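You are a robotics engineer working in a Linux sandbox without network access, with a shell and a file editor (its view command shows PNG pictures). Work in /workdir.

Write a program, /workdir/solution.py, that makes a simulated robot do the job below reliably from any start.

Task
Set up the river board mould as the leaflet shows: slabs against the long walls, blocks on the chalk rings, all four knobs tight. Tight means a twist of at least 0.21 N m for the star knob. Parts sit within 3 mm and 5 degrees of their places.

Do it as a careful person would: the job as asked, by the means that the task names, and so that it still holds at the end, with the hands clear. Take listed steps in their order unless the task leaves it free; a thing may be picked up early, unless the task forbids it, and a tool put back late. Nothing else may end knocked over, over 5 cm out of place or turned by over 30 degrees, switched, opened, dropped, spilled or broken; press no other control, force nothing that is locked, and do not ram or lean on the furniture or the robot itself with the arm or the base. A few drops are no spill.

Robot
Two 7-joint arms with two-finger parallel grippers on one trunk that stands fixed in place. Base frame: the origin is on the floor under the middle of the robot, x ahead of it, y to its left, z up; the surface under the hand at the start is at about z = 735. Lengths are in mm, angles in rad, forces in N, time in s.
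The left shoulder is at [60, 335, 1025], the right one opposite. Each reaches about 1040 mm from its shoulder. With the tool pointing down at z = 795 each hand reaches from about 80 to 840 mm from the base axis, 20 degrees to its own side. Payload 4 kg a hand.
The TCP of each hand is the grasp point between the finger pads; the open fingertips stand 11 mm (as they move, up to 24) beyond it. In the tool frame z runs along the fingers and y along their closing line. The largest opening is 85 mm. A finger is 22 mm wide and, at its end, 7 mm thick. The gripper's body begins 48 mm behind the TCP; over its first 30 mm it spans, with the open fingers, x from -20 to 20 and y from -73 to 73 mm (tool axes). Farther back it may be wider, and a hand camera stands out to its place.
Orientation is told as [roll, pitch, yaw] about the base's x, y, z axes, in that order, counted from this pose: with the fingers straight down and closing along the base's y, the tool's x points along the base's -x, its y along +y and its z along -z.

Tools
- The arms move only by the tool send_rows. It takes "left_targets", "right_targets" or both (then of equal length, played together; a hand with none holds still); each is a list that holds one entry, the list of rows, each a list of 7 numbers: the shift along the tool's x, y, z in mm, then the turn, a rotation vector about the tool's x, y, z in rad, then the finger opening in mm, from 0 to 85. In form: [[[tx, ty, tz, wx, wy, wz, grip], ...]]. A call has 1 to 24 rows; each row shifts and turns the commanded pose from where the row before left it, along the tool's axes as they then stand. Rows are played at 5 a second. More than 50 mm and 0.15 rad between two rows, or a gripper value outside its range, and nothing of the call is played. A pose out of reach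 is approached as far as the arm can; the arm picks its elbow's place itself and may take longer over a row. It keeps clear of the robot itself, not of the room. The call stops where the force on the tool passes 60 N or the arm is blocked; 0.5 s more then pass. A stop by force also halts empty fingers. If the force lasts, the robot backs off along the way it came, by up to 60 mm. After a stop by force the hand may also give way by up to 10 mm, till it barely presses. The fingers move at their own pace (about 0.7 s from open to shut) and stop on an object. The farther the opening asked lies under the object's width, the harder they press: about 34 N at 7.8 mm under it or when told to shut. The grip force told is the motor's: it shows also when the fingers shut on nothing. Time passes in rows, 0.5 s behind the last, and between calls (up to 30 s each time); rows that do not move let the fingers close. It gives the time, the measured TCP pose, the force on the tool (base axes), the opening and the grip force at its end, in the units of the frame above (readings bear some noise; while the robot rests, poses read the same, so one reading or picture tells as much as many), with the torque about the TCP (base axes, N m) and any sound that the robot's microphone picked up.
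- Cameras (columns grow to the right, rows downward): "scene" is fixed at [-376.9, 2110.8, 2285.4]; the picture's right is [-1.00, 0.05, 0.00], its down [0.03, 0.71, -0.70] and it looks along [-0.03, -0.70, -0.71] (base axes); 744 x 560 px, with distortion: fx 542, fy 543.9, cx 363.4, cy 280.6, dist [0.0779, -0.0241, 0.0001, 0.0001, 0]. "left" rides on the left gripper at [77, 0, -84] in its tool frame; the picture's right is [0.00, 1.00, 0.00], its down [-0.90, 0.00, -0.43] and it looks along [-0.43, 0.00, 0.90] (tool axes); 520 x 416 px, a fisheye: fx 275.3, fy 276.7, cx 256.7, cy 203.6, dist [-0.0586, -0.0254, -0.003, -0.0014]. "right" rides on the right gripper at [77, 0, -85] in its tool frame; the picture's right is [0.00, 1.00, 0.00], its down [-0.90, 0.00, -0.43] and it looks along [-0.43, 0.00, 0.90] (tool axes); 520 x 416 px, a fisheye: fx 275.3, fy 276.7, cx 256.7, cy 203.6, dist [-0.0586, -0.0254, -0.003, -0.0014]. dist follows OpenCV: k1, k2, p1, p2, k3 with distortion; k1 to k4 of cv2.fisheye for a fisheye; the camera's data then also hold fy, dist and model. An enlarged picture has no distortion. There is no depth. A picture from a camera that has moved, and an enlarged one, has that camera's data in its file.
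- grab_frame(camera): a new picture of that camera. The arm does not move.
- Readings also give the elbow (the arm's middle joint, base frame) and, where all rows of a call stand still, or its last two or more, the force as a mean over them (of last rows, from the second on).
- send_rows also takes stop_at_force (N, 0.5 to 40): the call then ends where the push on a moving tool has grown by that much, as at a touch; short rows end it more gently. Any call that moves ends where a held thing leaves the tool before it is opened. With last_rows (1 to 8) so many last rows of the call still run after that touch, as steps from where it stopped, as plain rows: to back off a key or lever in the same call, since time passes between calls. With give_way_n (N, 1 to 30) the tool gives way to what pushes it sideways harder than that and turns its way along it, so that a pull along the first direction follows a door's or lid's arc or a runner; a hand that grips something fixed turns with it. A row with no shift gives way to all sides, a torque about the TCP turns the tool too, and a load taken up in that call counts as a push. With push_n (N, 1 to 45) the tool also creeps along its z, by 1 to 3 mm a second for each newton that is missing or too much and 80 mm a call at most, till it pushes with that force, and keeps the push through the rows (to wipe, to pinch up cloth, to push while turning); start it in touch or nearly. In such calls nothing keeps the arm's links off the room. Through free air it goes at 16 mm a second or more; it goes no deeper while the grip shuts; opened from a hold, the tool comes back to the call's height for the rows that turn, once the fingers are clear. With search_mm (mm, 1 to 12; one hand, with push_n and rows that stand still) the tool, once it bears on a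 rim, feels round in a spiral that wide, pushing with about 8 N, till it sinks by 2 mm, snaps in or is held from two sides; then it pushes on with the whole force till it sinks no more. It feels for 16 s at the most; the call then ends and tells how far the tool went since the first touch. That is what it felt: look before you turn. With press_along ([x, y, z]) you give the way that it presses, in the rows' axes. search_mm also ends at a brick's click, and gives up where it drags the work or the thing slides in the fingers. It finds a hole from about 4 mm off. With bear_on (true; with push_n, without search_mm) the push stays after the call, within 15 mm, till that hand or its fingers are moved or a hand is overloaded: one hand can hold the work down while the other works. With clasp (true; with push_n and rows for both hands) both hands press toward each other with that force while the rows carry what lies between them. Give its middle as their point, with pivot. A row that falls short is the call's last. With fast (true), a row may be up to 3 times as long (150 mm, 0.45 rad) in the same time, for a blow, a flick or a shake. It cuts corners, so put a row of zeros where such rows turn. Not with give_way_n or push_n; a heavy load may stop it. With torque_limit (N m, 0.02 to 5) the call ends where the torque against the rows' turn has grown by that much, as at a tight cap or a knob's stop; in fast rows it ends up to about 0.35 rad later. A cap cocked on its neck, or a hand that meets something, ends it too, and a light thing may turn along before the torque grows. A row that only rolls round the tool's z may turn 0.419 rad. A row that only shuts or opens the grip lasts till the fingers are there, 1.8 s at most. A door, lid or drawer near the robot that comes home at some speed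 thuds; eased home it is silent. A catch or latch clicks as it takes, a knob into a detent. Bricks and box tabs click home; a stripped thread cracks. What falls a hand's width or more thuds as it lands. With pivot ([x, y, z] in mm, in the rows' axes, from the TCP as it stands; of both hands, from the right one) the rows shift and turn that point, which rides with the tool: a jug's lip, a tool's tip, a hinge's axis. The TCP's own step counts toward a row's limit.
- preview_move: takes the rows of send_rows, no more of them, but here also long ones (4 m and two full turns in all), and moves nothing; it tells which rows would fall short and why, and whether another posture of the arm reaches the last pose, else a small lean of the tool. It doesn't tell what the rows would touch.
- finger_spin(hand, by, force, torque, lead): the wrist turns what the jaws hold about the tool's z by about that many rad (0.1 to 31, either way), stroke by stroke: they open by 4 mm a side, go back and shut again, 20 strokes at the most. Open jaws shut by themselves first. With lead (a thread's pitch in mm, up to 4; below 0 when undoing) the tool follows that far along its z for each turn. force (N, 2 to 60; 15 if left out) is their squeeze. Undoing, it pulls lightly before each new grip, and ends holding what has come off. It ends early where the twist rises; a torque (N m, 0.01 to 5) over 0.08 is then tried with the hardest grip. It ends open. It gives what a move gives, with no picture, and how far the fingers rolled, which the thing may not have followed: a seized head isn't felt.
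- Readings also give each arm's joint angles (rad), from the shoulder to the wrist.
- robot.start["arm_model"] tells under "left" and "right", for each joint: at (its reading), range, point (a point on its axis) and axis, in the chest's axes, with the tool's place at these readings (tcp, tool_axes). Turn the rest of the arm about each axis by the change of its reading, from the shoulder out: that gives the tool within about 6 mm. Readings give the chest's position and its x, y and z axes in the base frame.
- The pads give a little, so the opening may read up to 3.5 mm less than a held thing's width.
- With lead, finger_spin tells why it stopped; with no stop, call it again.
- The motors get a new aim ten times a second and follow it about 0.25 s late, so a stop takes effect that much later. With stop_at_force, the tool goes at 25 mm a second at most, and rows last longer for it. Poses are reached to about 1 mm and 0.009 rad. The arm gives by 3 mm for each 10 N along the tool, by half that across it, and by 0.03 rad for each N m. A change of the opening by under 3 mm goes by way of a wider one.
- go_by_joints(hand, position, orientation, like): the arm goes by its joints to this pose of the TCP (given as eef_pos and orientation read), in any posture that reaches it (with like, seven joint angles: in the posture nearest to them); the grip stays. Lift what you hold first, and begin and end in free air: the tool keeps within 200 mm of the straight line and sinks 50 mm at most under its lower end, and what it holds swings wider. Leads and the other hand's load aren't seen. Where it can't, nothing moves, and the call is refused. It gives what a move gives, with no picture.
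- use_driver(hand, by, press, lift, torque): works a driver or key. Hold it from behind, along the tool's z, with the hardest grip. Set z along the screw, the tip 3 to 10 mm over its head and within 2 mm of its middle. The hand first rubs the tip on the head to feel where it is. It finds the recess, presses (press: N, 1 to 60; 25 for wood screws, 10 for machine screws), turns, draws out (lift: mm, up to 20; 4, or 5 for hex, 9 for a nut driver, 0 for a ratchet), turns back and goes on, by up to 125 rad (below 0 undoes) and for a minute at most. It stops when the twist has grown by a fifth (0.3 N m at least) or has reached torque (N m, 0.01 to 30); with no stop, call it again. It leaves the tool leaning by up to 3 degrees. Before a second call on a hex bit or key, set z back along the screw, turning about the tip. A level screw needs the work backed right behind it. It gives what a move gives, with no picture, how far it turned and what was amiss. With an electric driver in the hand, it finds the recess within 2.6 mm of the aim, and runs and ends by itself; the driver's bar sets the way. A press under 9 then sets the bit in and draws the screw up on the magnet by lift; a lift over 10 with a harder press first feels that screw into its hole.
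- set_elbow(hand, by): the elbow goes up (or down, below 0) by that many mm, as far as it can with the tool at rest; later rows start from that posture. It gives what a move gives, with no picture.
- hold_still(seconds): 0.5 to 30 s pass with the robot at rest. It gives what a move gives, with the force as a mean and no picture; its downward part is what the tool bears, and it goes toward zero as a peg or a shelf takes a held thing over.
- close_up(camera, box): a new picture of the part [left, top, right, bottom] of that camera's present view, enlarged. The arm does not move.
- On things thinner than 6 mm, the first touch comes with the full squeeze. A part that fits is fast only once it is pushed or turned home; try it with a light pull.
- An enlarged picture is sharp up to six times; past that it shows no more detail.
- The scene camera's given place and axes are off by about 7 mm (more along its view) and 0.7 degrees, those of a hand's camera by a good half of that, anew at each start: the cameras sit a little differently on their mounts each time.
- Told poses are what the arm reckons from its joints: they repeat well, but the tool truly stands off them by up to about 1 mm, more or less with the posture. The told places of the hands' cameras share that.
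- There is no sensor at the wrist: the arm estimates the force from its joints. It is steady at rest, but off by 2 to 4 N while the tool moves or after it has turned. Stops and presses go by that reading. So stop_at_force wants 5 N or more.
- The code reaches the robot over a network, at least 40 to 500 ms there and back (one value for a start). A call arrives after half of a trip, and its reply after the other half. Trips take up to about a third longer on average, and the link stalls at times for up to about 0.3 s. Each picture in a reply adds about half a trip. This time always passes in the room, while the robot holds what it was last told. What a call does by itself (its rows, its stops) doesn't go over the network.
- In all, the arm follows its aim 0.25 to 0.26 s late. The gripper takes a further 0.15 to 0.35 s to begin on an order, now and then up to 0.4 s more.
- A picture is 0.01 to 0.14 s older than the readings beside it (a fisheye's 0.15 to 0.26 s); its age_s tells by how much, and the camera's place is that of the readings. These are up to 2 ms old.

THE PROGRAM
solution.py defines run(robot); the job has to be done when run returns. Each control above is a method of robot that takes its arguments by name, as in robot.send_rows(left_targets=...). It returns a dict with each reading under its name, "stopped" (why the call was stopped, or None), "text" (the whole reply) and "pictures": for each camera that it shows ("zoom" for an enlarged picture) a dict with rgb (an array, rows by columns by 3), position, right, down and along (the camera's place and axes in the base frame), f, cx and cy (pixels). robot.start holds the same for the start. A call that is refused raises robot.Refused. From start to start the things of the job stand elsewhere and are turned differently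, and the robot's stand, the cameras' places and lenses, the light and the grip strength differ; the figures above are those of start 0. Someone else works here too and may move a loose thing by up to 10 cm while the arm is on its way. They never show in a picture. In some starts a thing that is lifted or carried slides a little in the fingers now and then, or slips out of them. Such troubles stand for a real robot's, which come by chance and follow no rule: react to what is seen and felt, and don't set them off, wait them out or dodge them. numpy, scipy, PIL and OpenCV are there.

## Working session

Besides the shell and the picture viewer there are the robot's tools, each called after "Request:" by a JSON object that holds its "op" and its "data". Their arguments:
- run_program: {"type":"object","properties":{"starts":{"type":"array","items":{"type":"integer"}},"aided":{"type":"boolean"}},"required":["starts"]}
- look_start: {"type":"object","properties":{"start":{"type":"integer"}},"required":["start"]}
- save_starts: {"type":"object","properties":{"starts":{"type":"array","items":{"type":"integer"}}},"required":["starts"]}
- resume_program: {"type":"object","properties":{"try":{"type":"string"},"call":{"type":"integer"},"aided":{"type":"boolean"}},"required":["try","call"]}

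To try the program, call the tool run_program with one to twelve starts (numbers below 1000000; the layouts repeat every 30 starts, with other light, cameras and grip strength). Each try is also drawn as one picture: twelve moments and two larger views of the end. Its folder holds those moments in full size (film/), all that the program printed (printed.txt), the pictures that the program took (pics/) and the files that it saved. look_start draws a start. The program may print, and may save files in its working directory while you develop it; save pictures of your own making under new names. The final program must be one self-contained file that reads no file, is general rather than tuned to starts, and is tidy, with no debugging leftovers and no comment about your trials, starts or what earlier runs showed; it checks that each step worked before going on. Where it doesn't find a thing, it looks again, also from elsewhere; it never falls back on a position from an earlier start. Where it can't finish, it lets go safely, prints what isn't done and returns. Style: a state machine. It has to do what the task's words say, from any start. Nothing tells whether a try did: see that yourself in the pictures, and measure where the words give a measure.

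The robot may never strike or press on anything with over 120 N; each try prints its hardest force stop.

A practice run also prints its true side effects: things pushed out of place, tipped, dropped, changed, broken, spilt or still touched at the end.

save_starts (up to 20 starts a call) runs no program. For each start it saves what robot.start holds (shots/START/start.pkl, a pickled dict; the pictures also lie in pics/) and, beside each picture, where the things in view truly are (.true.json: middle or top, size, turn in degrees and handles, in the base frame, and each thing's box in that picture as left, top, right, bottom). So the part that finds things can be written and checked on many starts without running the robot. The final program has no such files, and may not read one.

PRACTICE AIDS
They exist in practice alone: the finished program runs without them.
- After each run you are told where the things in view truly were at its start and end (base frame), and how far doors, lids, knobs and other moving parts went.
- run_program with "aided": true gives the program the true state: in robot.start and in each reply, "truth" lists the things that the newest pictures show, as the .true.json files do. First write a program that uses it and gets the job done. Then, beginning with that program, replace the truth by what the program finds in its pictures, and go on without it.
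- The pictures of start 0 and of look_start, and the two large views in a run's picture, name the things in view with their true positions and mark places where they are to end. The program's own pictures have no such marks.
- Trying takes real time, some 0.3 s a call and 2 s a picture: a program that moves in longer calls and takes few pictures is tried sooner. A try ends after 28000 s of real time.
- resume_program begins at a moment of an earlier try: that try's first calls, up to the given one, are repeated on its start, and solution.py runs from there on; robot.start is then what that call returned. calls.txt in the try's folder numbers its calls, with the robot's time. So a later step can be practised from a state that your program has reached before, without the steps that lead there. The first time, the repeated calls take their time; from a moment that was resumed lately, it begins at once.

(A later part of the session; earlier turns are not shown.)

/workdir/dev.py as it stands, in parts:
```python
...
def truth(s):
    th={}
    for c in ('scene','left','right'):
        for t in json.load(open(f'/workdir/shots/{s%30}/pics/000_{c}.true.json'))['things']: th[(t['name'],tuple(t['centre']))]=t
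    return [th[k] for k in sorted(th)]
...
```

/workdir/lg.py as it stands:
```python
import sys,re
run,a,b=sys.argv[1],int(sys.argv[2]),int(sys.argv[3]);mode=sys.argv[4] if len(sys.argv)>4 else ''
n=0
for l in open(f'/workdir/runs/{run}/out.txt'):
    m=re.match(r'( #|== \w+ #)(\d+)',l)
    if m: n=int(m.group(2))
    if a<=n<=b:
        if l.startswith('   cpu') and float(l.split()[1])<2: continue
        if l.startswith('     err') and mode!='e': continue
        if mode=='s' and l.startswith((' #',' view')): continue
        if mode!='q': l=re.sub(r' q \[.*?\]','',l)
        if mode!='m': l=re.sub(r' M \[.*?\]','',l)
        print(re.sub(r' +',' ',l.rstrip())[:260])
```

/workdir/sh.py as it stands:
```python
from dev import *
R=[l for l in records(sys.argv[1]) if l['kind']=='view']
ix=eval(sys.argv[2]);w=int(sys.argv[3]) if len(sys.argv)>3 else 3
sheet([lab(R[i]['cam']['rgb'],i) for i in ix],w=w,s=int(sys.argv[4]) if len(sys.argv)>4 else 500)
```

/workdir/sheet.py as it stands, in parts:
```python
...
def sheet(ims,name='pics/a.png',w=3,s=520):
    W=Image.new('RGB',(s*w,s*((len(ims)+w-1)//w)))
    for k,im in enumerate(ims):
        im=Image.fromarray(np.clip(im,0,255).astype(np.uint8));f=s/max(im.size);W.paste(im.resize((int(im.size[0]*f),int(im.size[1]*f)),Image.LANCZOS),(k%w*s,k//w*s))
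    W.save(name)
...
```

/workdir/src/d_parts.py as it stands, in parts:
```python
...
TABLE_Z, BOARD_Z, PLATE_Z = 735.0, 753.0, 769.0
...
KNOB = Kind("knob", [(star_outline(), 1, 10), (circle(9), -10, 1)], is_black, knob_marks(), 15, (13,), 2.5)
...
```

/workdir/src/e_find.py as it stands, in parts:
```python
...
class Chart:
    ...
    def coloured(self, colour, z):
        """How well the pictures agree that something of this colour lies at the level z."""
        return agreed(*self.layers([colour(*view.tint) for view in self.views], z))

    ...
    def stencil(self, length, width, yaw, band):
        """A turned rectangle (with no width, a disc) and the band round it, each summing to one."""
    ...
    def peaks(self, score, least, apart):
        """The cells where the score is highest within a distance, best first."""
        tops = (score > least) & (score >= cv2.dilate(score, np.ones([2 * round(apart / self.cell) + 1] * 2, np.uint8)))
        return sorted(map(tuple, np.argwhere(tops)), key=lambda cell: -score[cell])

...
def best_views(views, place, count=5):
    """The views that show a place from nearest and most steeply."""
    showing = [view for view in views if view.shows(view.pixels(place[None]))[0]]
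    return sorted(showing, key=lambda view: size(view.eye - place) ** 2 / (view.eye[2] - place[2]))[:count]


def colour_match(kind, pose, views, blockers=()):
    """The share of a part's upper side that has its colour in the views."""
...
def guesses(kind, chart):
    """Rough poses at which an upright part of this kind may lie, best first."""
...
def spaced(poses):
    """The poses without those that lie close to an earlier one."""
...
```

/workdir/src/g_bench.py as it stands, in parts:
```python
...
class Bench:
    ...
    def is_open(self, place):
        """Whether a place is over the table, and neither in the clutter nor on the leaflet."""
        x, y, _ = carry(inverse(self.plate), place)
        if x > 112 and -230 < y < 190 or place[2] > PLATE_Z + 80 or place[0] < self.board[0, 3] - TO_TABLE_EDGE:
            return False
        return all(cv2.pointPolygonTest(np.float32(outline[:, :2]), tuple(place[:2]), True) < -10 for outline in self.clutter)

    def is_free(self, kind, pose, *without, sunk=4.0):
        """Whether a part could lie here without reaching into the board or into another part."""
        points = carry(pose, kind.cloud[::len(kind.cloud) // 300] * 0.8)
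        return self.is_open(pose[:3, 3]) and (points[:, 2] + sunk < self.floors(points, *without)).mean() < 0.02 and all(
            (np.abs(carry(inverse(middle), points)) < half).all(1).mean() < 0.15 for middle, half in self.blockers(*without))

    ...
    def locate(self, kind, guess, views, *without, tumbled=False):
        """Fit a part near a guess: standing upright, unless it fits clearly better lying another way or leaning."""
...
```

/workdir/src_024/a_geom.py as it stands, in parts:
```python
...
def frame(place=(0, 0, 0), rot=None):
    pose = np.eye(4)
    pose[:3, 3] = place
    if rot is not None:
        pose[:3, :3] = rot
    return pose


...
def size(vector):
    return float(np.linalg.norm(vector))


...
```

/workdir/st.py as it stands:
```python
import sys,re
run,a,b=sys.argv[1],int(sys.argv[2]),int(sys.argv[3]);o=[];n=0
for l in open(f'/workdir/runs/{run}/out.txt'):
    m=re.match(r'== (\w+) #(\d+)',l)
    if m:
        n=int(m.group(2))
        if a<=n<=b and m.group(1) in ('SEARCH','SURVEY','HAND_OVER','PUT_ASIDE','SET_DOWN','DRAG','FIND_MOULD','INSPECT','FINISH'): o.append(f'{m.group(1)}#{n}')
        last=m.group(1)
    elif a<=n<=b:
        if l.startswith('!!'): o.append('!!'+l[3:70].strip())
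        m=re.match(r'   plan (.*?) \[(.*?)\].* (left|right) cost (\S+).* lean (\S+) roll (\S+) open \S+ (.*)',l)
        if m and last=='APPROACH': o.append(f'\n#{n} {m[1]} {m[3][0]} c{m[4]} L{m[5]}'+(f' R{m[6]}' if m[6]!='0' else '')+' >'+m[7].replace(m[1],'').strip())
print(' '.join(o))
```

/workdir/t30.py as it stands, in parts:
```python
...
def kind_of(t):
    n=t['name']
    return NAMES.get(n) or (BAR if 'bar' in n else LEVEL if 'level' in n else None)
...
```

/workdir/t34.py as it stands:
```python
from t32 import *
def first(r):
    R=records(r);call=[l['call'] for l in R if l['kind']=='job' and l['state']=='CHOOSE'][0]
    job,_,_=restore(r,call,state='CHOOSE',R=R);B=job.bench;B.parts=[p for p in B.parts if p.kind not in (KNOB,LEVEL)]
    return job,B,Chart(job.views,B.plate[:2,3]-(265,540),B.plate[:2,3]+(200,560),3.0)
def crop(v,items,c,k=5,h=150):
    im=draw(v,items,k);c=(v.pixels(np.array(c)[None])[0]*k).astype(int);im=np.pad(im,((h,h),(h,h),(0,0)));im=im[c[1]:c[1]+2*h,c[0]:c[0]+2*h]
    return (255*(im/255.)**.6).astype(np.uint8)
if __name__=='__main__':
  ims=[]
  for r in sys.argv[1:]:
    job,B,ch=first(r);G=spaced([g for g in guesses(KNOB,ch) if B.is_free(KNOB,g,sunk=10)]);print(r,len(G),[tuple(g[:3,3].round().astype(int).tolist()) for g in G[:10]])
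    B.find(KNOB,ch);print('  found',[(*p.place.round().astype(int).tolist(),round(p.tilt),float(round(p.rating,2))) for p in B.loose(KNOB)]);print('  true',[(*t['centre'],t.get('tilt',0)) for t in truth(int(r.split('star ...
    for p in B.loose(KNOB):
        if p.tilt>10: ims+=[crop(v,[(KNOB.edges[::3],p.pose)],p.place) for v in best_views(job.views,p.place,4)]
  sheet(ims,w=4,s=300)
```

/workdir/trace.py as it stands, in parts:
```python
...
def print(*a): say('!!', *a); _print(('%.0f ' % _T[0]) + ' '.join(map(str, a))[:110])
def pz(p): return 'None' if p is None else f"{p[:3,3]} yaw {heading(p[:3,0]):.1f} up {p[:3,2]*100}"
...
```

```bash
cd /workdir && python sh.py 027_start145 "[24,26,27,28,30,35]" 3 430; python lg.py 027_start145 87 231 s | grep -v "part \(block\|slab\|clamp\|knob\|spirit\)\|^ plate" | cut -c1-150 | head -90
```

```text
 long wall [-87.21 200.46 3.99] yaw -2.0 up [ -0. 0. 100.] r0.44 None | plate [480.33 -55.47 769. ] yaw 0.6 up [ 0
== CHOOSE #87 t 244
 plan long wall [390.96 144.04 773. ] yaw -1.3 up [ 0. 0. 100.] r0.44 right cost 3.5 hold [ 0. 0. 26.3] lean 0 roll 0 open 16/32/28 near long wall
== APPROACH #87 t 244
 plan long wall [390.96 144.04 773. ] yaw -1.3 up [ 0. 0. 100.] r0.44 right cost 3.5 hold [ 0. 0. 26.3] lean 0 roll 0 open 16/32/28 near long wall
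== SEARCH #90 t 255
 part short wall [336.23 223.67 773. ] yaw 0.5 up [ -0. -0. 100.] 0.79
 part short wall [499.46 224.09 773. ] yaw -0.3 up [ 0. -0. 100.] 0.79
 part long wall [390.95 172.32 761. ] yaw 178.8 up [ 2.11 99.98 -0. ] 0.65
 part long wall [379.53 127.39 761. ] yaw -1.4 up [ -2.47 -99.97 0. ] 0.64
 cpu 10.8
== CHOOSE #104 t 293
 plan short wall [336.23 223.67 773. ] yaw 0.5 up [ -0. -0. 100.] r0.79 right cost 0.7 hold [ 0. 0. 17.3] lean 0 roll 0 open 12/28/24 None
 cpu 64.5
== APPROACH #104 t 293
 plan short wall [339.68 222.17 773. ] yaw 0.8 up [ -0. 0. 100.] r0.89 right cost 0.5 hold [ 0. 0. 17.3] lean 0 roll 0 open 12/28/24 None
== GRASP #106 t 328
 short wall [-137.64 279.63 3.98] yaw 0.4 up [ -0. 0.3 100. ] r0.89 None | plate [480.33 -55.47 769. ] yaw 0.6 up [ 0
== CARRY #111 t 336
 short wall [-137.64 279.63 3.98] yaw 0.4 up [ -0. 0.3 100. ] r0.89 None | plate [480.33 -55.47 769. ] yaw 0.6 up [ 0
== SET_DOWN #112 t 341
 short wall [-200.97 62.57 3.99] yaw -90.5 up [ -0. 0. 100.] r0.89 None | plate [480.33 -55.47 769. ] yaw 0.6 up [ 0
== RELEASE #115 t 350
 short wall [-200.97 62.57 3.99] yaw -90.5 up [ -0. 0. 100.] r0.89 None | plate [480.33 -55.47 769. ] yaw 0.6 up [ 0
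== CHECK #117 t 354
 short wall [-201.15 61.3 3.99] yaw -89.4 up [ -0. 0. 100.] r0.97 None | plate [480.33 -55.47 769. ] yaw 0.6 up [ 0
== CHOOSE #118 t 354
 long wall [-98.82 183.94 -8.01] yaw -2.0 up [ -3.55 -99.94 0.01] r0.64 None | plate [480.33 -55.47 769. ] yaw 0.6 up [ 0
 cpu 59.9
== SEARCH #118 t 354
 part short wall [278.53 3.65 773. ] yaw -88.8 up [ 0. -0. 100.] 0.97
 part short wall [499.46 224.09 773. ] yaw -0.3 up [ 0. -0. 100.] 0.79
 part long wall [390.95 172.32 761. ] yaw 178.8 up [ 2.11 99.98 -0. ] 0.65
 part long wall [379.45 127.51 761. ] yaw -1.5 up [ -2.6 -99.97 0. ] 0.66
 cpu 11.3
== CHOOSE #132 t 422
 long wall [-86.92 228.74 -8.01] yaw 178.2 up [ 3.19 99.95 -0. ] r0.65 None | plate [480.33 -55.47 769. ] yaw 0.6 up [ 0
 cpu 52.1
== SEARCH #132 t 422
 part short wall [278.53 3.65 773. ] yaw -88.8 up [ 0. -0. 100.] 0.97
 part short wall [499.46 224.09 773. ] yaw -0.3 up [ 0. -0. 100.] 0.79
 part long wall [379.45 127.51 761. ] yaw -1.5 up [ -2.6 -99.97 0. ] 0.66
 part long wall [393.87 174.45 761. ] yaw -0.6 up [ -1.05 -99.99 0. ] 0.68
 cpu 11.9
== CHOOSE #146 t 489
 plan short wall [499.46 224.09 773. ] yaw -0.3 up [ 0. -0. 100.] r0.79 left cost 0.9 hold [ 0. 0. 17.3] lean 0 roll 0 open 12/28/24 None
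 cpu 61.4
== APPROACH #146 t 489
 plan short wall [499.78 223.92 773. ] yaw 0.1 up [ -0. -0. 100.] r0.94 left cost 0.4 hold [ 0. 0. 17.3] lean 0 roll 0 open 12/28/24 None
== GRASP #149 t 530
 short wall [ 22.47 279.78 3.99] yaw -0.2 up [ -0. -0.2 100. ] r0.94 None | plate [480.33 -55.47 769. ] yaw 0.6 up [ 0
== CARRY #153 t 538
 short wall [ 22.47 279.78 3.99] yaw -0.2 up [ -0. -0.2 100. ] r0.94 None | plate [480.33 -55.47 769. ] yaw 0.6 up [ 0
== SET_DOWN #154 t 541
 short wall [-99.03 291.72 3.98] yaw -0.5 up [ -0. 0. 100.] r0.94 None | plate [480.33 -55.47 769. ] yaw 0.6 up [ 0
== RELEASE #157 t 550
 short wall [-99.03 291.72 3.98] yaw -0.5 up [ -0. 0. 100.] r0.94 None | plate [480.33 -55.47 769. ] yaw 0.6 up [ 0
== CHECK #159 t 555
 short wall [-98.95 291.68 3.98] yaw -0.7 up [ -0. 0. 100.] r0.95 None | plate [480.33 -55.47 769. ] yaw 0.6 up [ 0
== CHOOSE #160 t 555
 long wall [-98.9 184.06 -8.01] yaw -2.1 up [ -3.68 -99.93 0.01] r0.66 None | plate [480.33 -55.47 769. ] yaw 0.6 up [ 0
 cpu 69.8
== SEARCH #160 t 555
 part short wall [278.53 3.65 773. ] yaw -88.8 up [ 0. -0. 100.] 0.97
 part short wall [378.24 235.12 773. ] yaw -0.1 up [ -0. -0. 100.] 0.95
 part long wall [393.87 174.45 761. ] yaw -0.6 up [ -1.05 -99.99 0. ] 0.68
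 part long wall [377.12 129.61 761. ] yaw 177.9 up [ -3.7 -99.93 0. ] 0.64
 cpu 21.7
== CHOOSE #174 t 624
 long wall [-101.2 186.18 -8.01] yaw 177.3 up [ -4.78 -99.89 0. ] r0.64 None | plate [480.33 -55.47 769. ] yaw 0.6 up [ 0
 cpu 65.7
== SEARCH #174 t 624
 part short wall [278.53 3.65 773. ] yaw -88.8 up [ 0. -0. 100.] 0.97
 part short wall [378.24 235.12 773. ] yaw -0.1 up [ -0. -0. 100.] 0.95
 part long wall [393.87 174.45 761. ] yaw -0.6 up [ -1.05 -99.99 0. ] 0.68
 part long wall [377.21 129.77 761. ] yaw -2.1 up [ -3.62 -99.93 0. ] 0.63
 cpu 21.7
== CHOOSE #188 t 691
 long wall [-83.98 230.84 -8.01] yaw -1.2 up [ -2.13 -99.98 0.01] r0.68 None | plate [480.33 -55.47 769. ] yaw 0.6 up [ 0
 cpu 63.4
== SEARCH #188 t 691
 part short wall [278.53 3.65 773. ] yaw -88.8 up [ 0. -0. 100.] 0.97
 part short wall [378.24 235.12 773. ] yaw -0.1 up [ -0. -0. 100.] 0.95
 part long wall [377.21 129.77 761. ] yaw -2.1 up [ -3.62 -99.93 0. ] 0.63
 part long wall [391.26 176.02 761. ] yaw -1.2 up [ -2.14 -99.98 -0. ] 0.69
 cpu 19.3
== CHOOSE #202 t 758
 long wall [-86.56 232.44 -8.01] yaw -1.8 up [ -3.22 -99.95 0. ] r0.69 None | plate [480.33 -55.47 769. ] yaw 0.6 up [ 0
 cpu 60.9
== SEARCH #202 t 758
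```

View /workdir/pics/a.png

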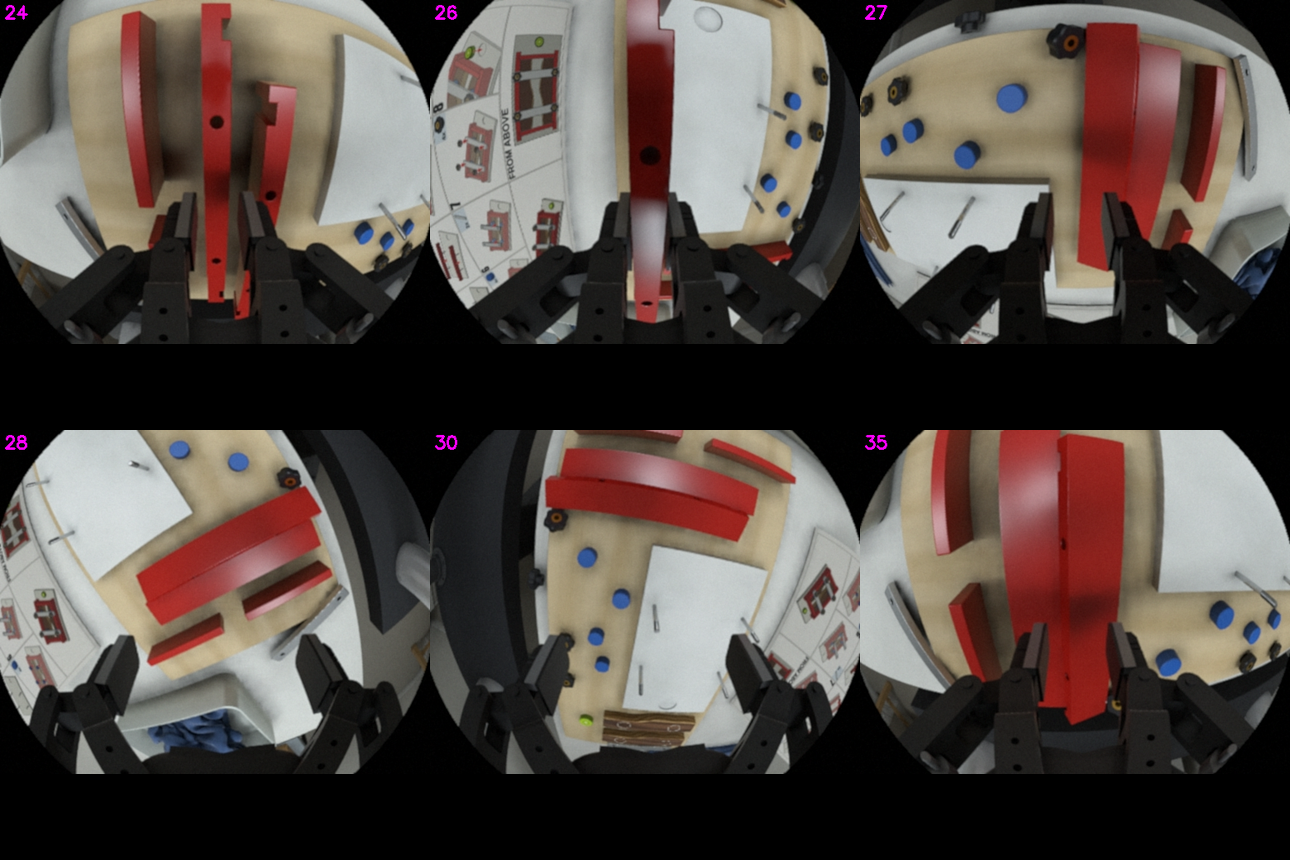

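```bash
cd /workdir && cat > t36.py <<'EOF'
from t34 import *
r='027_start145';job,B,ch=first(r);k=KNOB
G=guesses(k,ch);print(len(G));G=spaced([g for g in G if B.is_free(k,g,sunk=10)]);print([tuple(g[:3,3].round().astype(int).tolist()) for g in G[:14]])
ims=[]
for c in [(260,90,763),(236,4,749),(288,-87,763)]:
    g=frame(c);V=best_views(job.views,g[:3,3],4);p,q=B.locate(k,g,V);print(pz(p),q,colour_match(k,p,V),B.is_free(k,p,sunk=8),B.is_open(p[:3,3]),[v.number for v in V])
    ims+=[crop(v,[(k.edges[::3],p)],p[:3,3]) for v in V]
print(pz(B.board))
im=ch.coloured(k.colour,769);ims.append(np.dstack([255*im[:120,100:260]]*3).astype(np.uint8))
sheet(ims,w=4,s=300)
EOF
python t36.py
```

```text
80
[(287, -178, 763), (224, 398, 763), (245, 365, 797), (227, 5, 748), (224, 302, 797), (287, -88, 763), (221, -334, 748), (224, 341, 797), (221, -286, 797), (224, -319, 763), (221, -304, 779), (224, -433, 748), (224, -349, 763), (224, 326, 779)]
[257.99  90.88 763.  ] yaw 31.71 up [  0.   0. 100.] 0.5558313074632123 0.6393435335579316 True True [9, 8, 12, 19]
[234.95   5.91 748.8 ] yaw -92.45 up [-99.91   4.27  -0.  ] 0.5405683533633437 0.9743275476559516 True True [8, 19, 2, 6]
[286.83 -85.96 763.  ] yaw 30.87 up [  0.  -0. 100.] 0.4967707586361823 0.7510374384436516 True True [2, 19, 13, 8]
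[418.88 -74.74 753.  ] yaw 0.13 up [  0.   0. 100.]
```

View /workdir/pics/a.png

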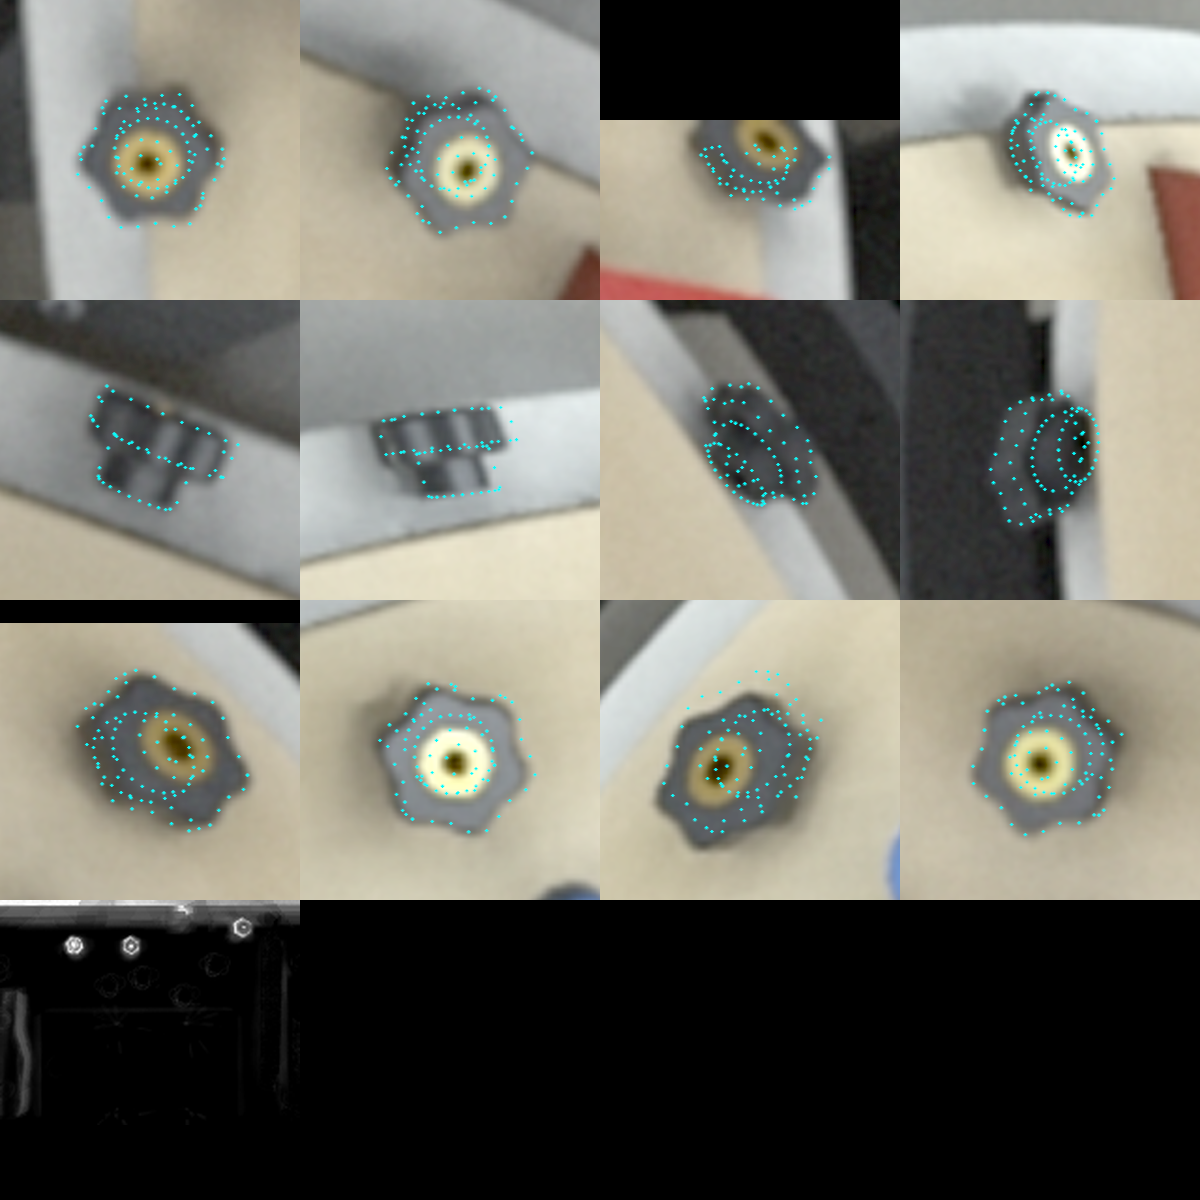

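```bash
cd /workdir && cat > t37.py <<'EOF'
from t34 import *
import os
def variants(ch,B):
    global spread_over
    import t34,dev
    out=[]
    for border in (cv2.BORDER_CONSTANT,cv2.BORDER_REPLICATE):
        f=lambda im,st: cv2.filter2D(np.float32(im),-1,st,borderType=border)
        for mode in (0,1):
            found=[]
            for floor,im in IM:
                ins,ar=ch.stencil(KNOB.length-2,0,0,8.0);sc=f(im,ins-ar)
                if mode:
                    n=ar.shape[0]//2;yy,xx=np.mgrid[-n:n+1,-n:n+1];ang=np.arctan2(yy,xx)
                    S=[ar*np.maximum(0,np.cos(ang-a))**2 for a in np.arange(8)*np.pi/4];S=np.array([f(im,np.float32(s/s.sum())) for s in S])
                    sc=sc-0.5*(S.max(0)-S.mean(0))
                found+=[(sc[c],frame([*ch.xy[c],floor+10])) for c in ch.peaks(sc,0.1,12)]
            found.sort(key=lambda e:-e[0]);S={id(g):s for s,g in found}
            G=spaced([g for _,g in found if B.is_free(KNOB,g,sunk=10)]);out.append([(S[id(g)],g) for g in G])
    return out
for r in sorted(os.listdir('runs')):
    if r[:3] not in ('021','024','027') or int(r[9:])%2!=int(sys.argv[1]): continue
    try: job,B,ch=first(r)
    except IndexError: continue
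    IM=[(fl,ch.coloured(is_black,fl+16)) for fl in (BOARD_Z,TABLE_Z+3,PLATE_Z,PLATE_Z+18)]
    T=[t['centre'] for t in truth(int(r[9:])) if kind_of(t) is KNOB]
    o=[]
    for G in variants(ch,B)[::1]:
        rk=[next(((i,s) for i,(s,g) in enumerate(G) if size(g[:2,3]-t[:2])<13),(99,0)) for t in T]
        o.append('%2d/%.2f(%2d)'%(*max(rk),len(G)))
    print(r[9:],*o,flush=True)
EOF
(python t37.py 0 > o1.txt 2>&1 & python t37.py 1 > o2.txt 2>&1; wait); paste o1.txt o2.txt
```

```text
120  3/0.34(52)  3/0.30(33)  3/0.34(19)  3/0.30( 7)	123  3/0.34(47)  3/0.29(29)  3/0.34(22)  3/0.29( 9)
122  3/0.34(42)  3/0.29(24)  3/0.27(16)  3/0.22( 7)	125  9/0.24(52)  4/0.19(38)  4/0.24(22)  3/0.19( 6)
124  3/0.30(42)  3/0.26(20)  3/0.30(14)  3/0.26( 5)	127  3/0.34(46)  3/0.29(25)  3/0.34(14)  3/0.29( 6)
126  4/0.29(51)  3/0.24(31)  3/0.29(18)  3/0.24( 8)	131  3/0.37(52)  3/0.34(28)  3/0.37(18)  3/0.34( 8)
128  3/0.34(47)  3/0.32(18)  3/0.34(20)  3/0.32( 5)	133  5/0.32(52)  3/0.30(43)  3/0.32(26)  3/0.30( 7)
130  7/0.27(51)  3/0.23(33)  3/0.27(22)  3/0.23( 8)	135  2/0.38(51)  3/0.34(28)  2/0.38(20)  3/0.34( 9)
132  3/0.36(43)  3/0.34(25)  3/0.36(20)  3/0.34( 9)	137  5/0.24(49)  3/0.22(23)  3/0.24(23)  3/0.22( 7)
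134  2/0.40(42)  2/0.39(26)  2/0.40(13)  2/0.39( 5)	139  3/0.36(51)  3/0.32(36)  3/0.36(20)  3/0.32( 6)
136  3/0.42(57)  3/0.39(33)  3/0.42(20)  3/0.39( 8)	141  3/0.37(51)  3/0.32(26)  3/0.37(19)  3/0.32( 6)
138  4/0.25(44)  3/0.22(21)  3/0.25(18)  3/0.22( 5)	143  3/0.34(44)  3/0.32(26)  3/0.34(14)  3/0.32( 6)
140  2/0.41(45)  2/0.34(30)  3/0.31(20)  3/0.25( 9)	145 33/0.23(57) 16/0.21(51)  9/0.23(27)  7/0.21(12)
142  2/0.43(51)  3/0.36(34)  2/0.43(26)  3/0.36( 9)	147  8/0.35(67)  5/0.31(40)  5/0.35(36)  4/0.31(10)
144  3/0.41(51)  3/0.38(33)  3/0.41(22)  3/0.38(10)	149  2/0.47(46)  2/0.43(27)  2/0.47(19)  2/0.43( 7)
146 13/0.29(60)  5/0.27(49)  6/0.29(27)  4/0.27(14)	151  4/0.30(57)  4/0.26(42)  3/0.30(28)  3/0.26(10)
148  3/0.35(39)  3/0.31(20)  3/0.35(16)  3/0.31( 5)	163  6/0.29(53)  3/0.25(35)  3/0.29(21)  3/0.25( 9)
152  3/0.35(46)  3/0.30(23)  3/0.31(28)  3/0.25( 8)	167  3/0.27(47)  3/0.23(20)  3/0.27(19)  3/0.23( 7)
170  3/0.36(44)  2/0.33(21)  3/0.33(14)  2/0.28( 5)	169  3/0.42(57)  3/0.39(37)  3/0.42(25)  3/0.39(10)
```

```bash
cd /workdir && for s in 146 151 167; do python st.py 027_start$s 0 999 | tr '\n' ' ' | cut -c1-1500; echo; done; python - <<'EOF'
import re,glob,collections
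D=collections.defaultdict(list)
for f in glob.glob('/workdir/runs/02[147]*/out.txt'):
    last=None
    for l in open(f):
        m=re.match(r'== (\w+) #(\d+)',l)
        if m: last,n=m[1],m[2]
        m=re.match(r'   plan (.*?) \[.* r(\d\.\d+) ',l)
        if m and last=='APPROACH': D[m[1]].append((float(m[2]),f[23:26],n))
for k,v in D.items(): print(k,len(v),sorted(v)[:6])
EOF
```

```text
 #46 long wall r c0.5 L0 >near  #64 long wall r c0.6 L0 >far  #83 short wall r c0.5 L0 >right  #103 short wall l c0.6 L0 >left !!INSERT: the short wall did not go down PUT_ASIDE#124 SET_DOWN#125  #131 short wall l c1.1 L0 >left  #149 slab r c0.5 L0 >near PUT_ASIDE#159 SET_DOWN#160  #166 slab r c0.5 L0 >near DRAG#184  #192 slab r c5.5 L-20 >far DRAG#211  #219 block r c0.5 L0 >near right  #238 block r c0.6 L0 >near left  #257 block r c0.5 L0 >near left  #277 block r c0.6 L0 >far right  #296 block r c0.6 L0 >far left INSPECT#316  #323 clamp bar r c0.5 L0 >right  #341 clamp bar l c1.1 L0 >left  #360 knob l c1.9 L0 >near left PUT_ASIDE#370 SET_DOWN#372  #378 knob l c1.9 L0 >near left  #448 knob l c2.1 L0 >near right SEARCH#450  #457 knob l c2.0 L0 >near right  #535 knob l c2.0 L0 >far left  #604 knob r c1.9 L0 >far right  #727 spirit level r c1.1 L-10 > INSPECT#750 FINISH#757 !!The mould is set up. 

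 #47 long wall l c0.6 L0 >near  #66 long wall l c0.7 L0 >far  #84 short wall l c0.6 L0 >left  #102 short wall l c1.1 L0 >right  #121 slab r c0.6 L0 >far DRAG#140  #148 slab r c4.3 L0 >near !!CARRY: the arm was stopped on its way SEARCH#158  #164 slab r c5.5 L-20 >near DRAG#182  #190 block r c0.6 L0 >near right  #209 block r c0.6 L0 >near left  #228 block r c0.6 L0 >far right  #247 block r c0.7 L0 >far left INSPECT#266  #272 clamp bar r c0.6 L0 >right  #291 clamp bar l c4.5 L-20 >left  #311 knob l c1.9 L0 >near left  #380 knob l c2.0 L0 >near right  #445 knob l c2.1 L0 >far left SEARCH#512 SEARCH#519 SEARCH#527 SEARCH#534  #541 knob l c17.3 L75 >None SET_DOWN#551  #557 knob l c2.1 L0 >far right  #674 spirit level r c0.6 L0 > INSPECT#696 FINISH#703 !!The mould is set up. 

 #47 long wall l c0.8 L0 >near PUT_ASIDE#57 SET_DOWN#59  #65 long wall l c0.8 L0 >near  #84 long wall l c2.9 L-10 >None SET_DOWN#92  #98 long wall r c4.9 L30 >far  #118 short wall l c0.8 L0 >left PUT_ASIDE#128 SET_DOWN#129  #134 short wall l c0.8 L0 >left  #152 short wall l c3.7 L20 >right  #170 slab r c1.1 L0 >near DRAG#190  #198 slab r c6.8 L10 >far DRAG#216  #224 block r c0.7 L0 >near right  #243 block r c0.7 L0 >near left  #262 block r c1.3 L10 >far right  #281 block r c1.5 L10 >far left INSPECT#300  #307 clamp bar r c0.7 L0 >right  #325 clamp bar l c1.6 L0 >left !!GRASP: the fingers did not close on a clamp bar  #333 clamp bar l c2.0 L10 >left SEARCH#335  #341 clamp bar l c1.4 L10 >left  #360 knob l c2.1 L0 >near left  #424 knob r c2.0 L0 >near right  #494 knob r c4.3 L10 >far right  #630 knob l c7.5 L75 >None SET_DOWN#640 SEARCH#646  #653 knob l c6.1 L20 >far left !!CHECK_KNOB: a knob binds before it is down  #904 spirit level r c0.7 L0 > INSPECT#925 FINISH#932 !!The mould is set up. 

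long wall 77 [(0.44, '145', '79'), (0.44, '145', '87'), (0.8, '137', '63'), (0.8, '137', '81'), (0.82, '120', '65'), (0.82, '137', '46')]
short wall 89 [(0.69, '143', '123'), (0.71, '146', '131'), (0.79, '136', '124'), (0.83, '143', '149'), (0.83, '147', '137'), (0.85, '122', '83')]
slab 82 [(0.4, '143', '242'), (0.64, '132', '159'), (0.65, '120', '152'), (0.66, '163', '135'), (0.71, '149', '147'), (0.73, '135', '147')]
block 176 [(0.63, '136', '250'), (0.65, '134', '246'), (0.65, '141', '269'), (0.66, '147', '265'), (0.68, '139', '318'), (0.68, '169', '271')]
clamp bar 68 [(0.73, '134', '271'), (0.77, '120', '277'), (0.78, '138', '311'), (0.79, '128', '372'), (0.79, '141', '333'), (0.79, '147', '358')]
knob 170 [(0.49, '128', '550'), (0.54, '137', '686'), (0.54, '137', '689'), (0.54, '137', '692'), (0.54, '137', '695'), (0.54, '137', '698')]
spirit level 40 [(0.58, '163', '651'), (0.62, '126', '652'), (0.68, '139', '734'), (0.81, '122', '861'), (0.82, '120', '624'), (0.83, '123', '895')]
```

```bash
cd /workdir && python lg.py 027_start146 110 126 | cut -c1-200 | grep -v "| plate" | head -40; echo; python lg.py 027_start167 322 341 | grep -v " part \|| plate"| cut -c1-200 | head -40
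```

```text
 #111 256.2 go<grasp l [500.5, 222.5, 820.9] [0.0, -0.005, 3.138] F [0.6, -0.7, -2.0] gap 11.9 44.6
== CARRY #111 t 256
 #112 259.9 go<travel l [479.1, 54.1, 916.6] [0.003, -0.005, -3.135] F [-0.1, -0.4, -2.1] gap 11.9 45.1
== ALIGN #112 t 260
 view 41 align<<module> l fisheye
 held shift [ 0.53 -0.09 0.02] turn [ 0. -0.04 -0.04] r0.90
 #114 263.0 go<align l [479.7, 52.8, 853.9] [0.003, -0.005, -3.135] F [-0.1, 1.6, -0.9] gap 11.9 44.7
 view 42 align<<module> l fisheye
 held shift [ 0.13 -0.15 0.01] turn [-0. -0.01 0.14] r0.91
 #116 264.5 go<settle l [479.8, 52.7, 854.1] [0.003, -0.005, -3.126] F [0.5, 1.2, -1.0] gap 11.9 44.9
== INSERT #116 t 264
 #117 265.6 sink<insert l [479.3, 52.6, 850.4] [0.003, -0.005, -3.126] F [0.2, 0.2, -0.3] gap 11.9 44.9
 #118 270.7 wriggle<insert l [478.6, 52.6, 843.0] [0.002, -0.005, -3.128] F [-0.3, -0.1, -1.6] gap 11.9 44.8
 #119 273.8 sink<insert l [479.0, 52.8, 810.1] [0.003, -0.003, -3.126] F [-0.6, 0.4, 0.5] gap 11.9 44.5 stopped in row 10 (left hand): the force on the tool changed by as much as was asked; the comman
!! INSERT: the short wall did not go down
== RECOVER #119 t 274
 #120 277.0 go<recover l [479.1, 53.3, 916.6] [0.003, -0.005, -3.126] F [0.6, 0.8, -1.0] gap 11.9 44.3
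== CARRY #120 t 277
 #121 279.7 go<travel l [479.0, 53.2, 916.3] [0.003, -0.005, -3.126] F [0.5, 0.9, -1.3] gap 11.9 44.6
== ALIGN #121 t 280
 view 43 align<<module> l fisheye
 held shift [-0.37 0.07 0. ] turn [ 0.02 0.02 -0.09] r0.89
 #123 282.7 go<align l [479.8, 52.2, 854.7] [0.009, 0.005, -3.126] F [0.6, -0.1, 0.1] gap 11.9 45.6
 view 44 align<<module> l fisheye
 held SLID shift [-1.07 -0.14 3.52] turn [-0. -1.29 0.1 ] r0.98
== PUT_ASIDE #124 t 283
== CARRY #124 t 283
 #125 288.5 go<travel l [289.9, 83.1, 916.7] [0.0, -0.002, 1.576] F [0.0, -0.2, -1.5] gap 11.9 45.2
== SET_DOWN #125 t 288
 #126 294.1 sink<set_down l [291.0, 83.2, 806.5] [0.0, 0.0, 1.567] F [-1.3, 0.3, 0.3] gap 11.9 45.1

 #322 658.5 sink<insert r [680.5, -110.2, 837.2] [0.0, 0.0, -3.138] F [1.1, 0.1, 4.0] gap 24.0 28.8
== RELEASE #322 t 658
 #323 661.0 grip<release r [680.5, -110.3, 837.3] [-0.002, 0.0, -3.14] F [1.3, -0.3, 0.1] gap 36.4 0.0
 #324 662.8 go<rise r [680.3, -110.2, 874.3] [-0.002, 0.0, -3.14] F [1.1, -0.4, -2.2] gap 36.4 0.1
== CHECK #324 t 663
 view 105 look_at<check r fisheye
== CHOOSE #325 t 663
 plan clamp bar [538.65 316.86 754.15] yaw -37.5 up [-4.46 18.16 98.24] r0.72 left cost 1.9 hold [25.33 0. 21.3 ] lean 0 roll 0 open 24/36/36 left clamp bar
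== APPROACH #325 t 663
 #326 667.7 go<travel r [479.5, -470.2, 999.4] [-0.001, 0.004, -1.576] F [-0.2, -0.5, -2.2] gap 36.4 0.0
 #327 672.2 go<travel l [523.2, 341.9, 840.2] [0.117, 0.147, 2.487] F [1.0, 0.1, -0.6] gap 36.0 0.0
 view 106 look_at<approach l fisheye
 plan clamp bar [538.73 317.85 752.28] yaw -37.5 up [-0.49 21.11 97.75] r0.89 left cost 1.6 hold [25.33 0. 21.3 ] lean 0 roll 0 open 24/36/36 left clamp bar
== GRASP #328 t 672
 #329 673.8 go<settle l [525.5, 346.6, 840.7] [0.161, 0.136, 2.482] F [-0.1, 0.8, -0.8] gap 36.0 0.0
 #330 677.7 grasp<<module> l [518.8, 337.1, 770.7] [0.166, 0.129, 2.484] F [0.2, -1.1, 0.6] gap 36.0 0.2
 #331 679.0 grip<grasp l [519.2, 336.8, 771.0] [0.169, 0.134, 2.489] F [1.0, -0.3, 0.7] gap 12.0 0.1
!! GRASP: the fingers did not close on a clamp bar
== RECOVER #331 t 679
 #332 679.9 grip<recover l [519.2, 336.8, 771.0] [0.169, 0.134, 2.489] F [0.7, -0.4, 0.5] gap 12.0 0.1
 #333 682.8 go<rise l [519.1, 337.9, 898.8] [0.169, 0.134, 2.489] F [0.0, -2.2, 0.0] gap 12.0 0.1
== CHOOSE #333 t 683
 plan clamp bar [538.73 317.85 752.28] yaw -37.5 up [-0.49 21.11 97.75] r0.89 left cost 2.0 hold [ 9.49 0. 22.84] lean 10 roll 0 open 24/40/36 left clamp bar
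== APPROACH #333 t 683
 #334 686.4 go<travel l [553.1, 325.3, 841.7] [0.169, 0.306, 2.518] F [1.5, -0.8, 1.1] gap 40.0 0.0
 view 107 look_at<approach l fisheye
 plan clamp bar [538.73 317.85 752.28] yaw -37.5 up [-0.49 21.11 97.75] r0.89 left cost 2.0 hold [ 9.49 0. 22.84] lean 10 roll 0 open 24/40/36 left clamp bar
== SEARCH #335 t 686
 #336 691.9 go<travel l [559.0, 353.0, 960.2] [0.007, 0.003, 1.047] F [-1.2, 0.1, -1.2] gap 84.8 0.1
 view 108 look_from<look_round l fisheye
 #338 697.5 go<travel l [499.8, 324.2, 960.4] [0.001, 0.002, 2.967] F [-0.8, -0.8, 0.6] gap 84.8 0.1
 view 109 look_from<look_round l fisheye
 #340 703.1 go<travel l [546.0, 278.7, 960.9] [0.003, -0.003, -1.398] F [-1.4, -0.7, -1.1] gap 84.8 0.0
 view 110 look_from<look_round l fisheye
 plate [680.04 -55.23 769. ] yaw 0.3 up [ 0.01 0.01 100. ]
== CHOOSE #341 t 703
 plan clamp bar [578.79 389.67 740. ] yaw 157.1 up [ 0. 0. 100.] r0.82 left cost 1.8 hold [ 3.18 0. 22.84] lean 10 roll 0 open 24/40/36 left clamp bar
== APPROACH #341 t 703
```

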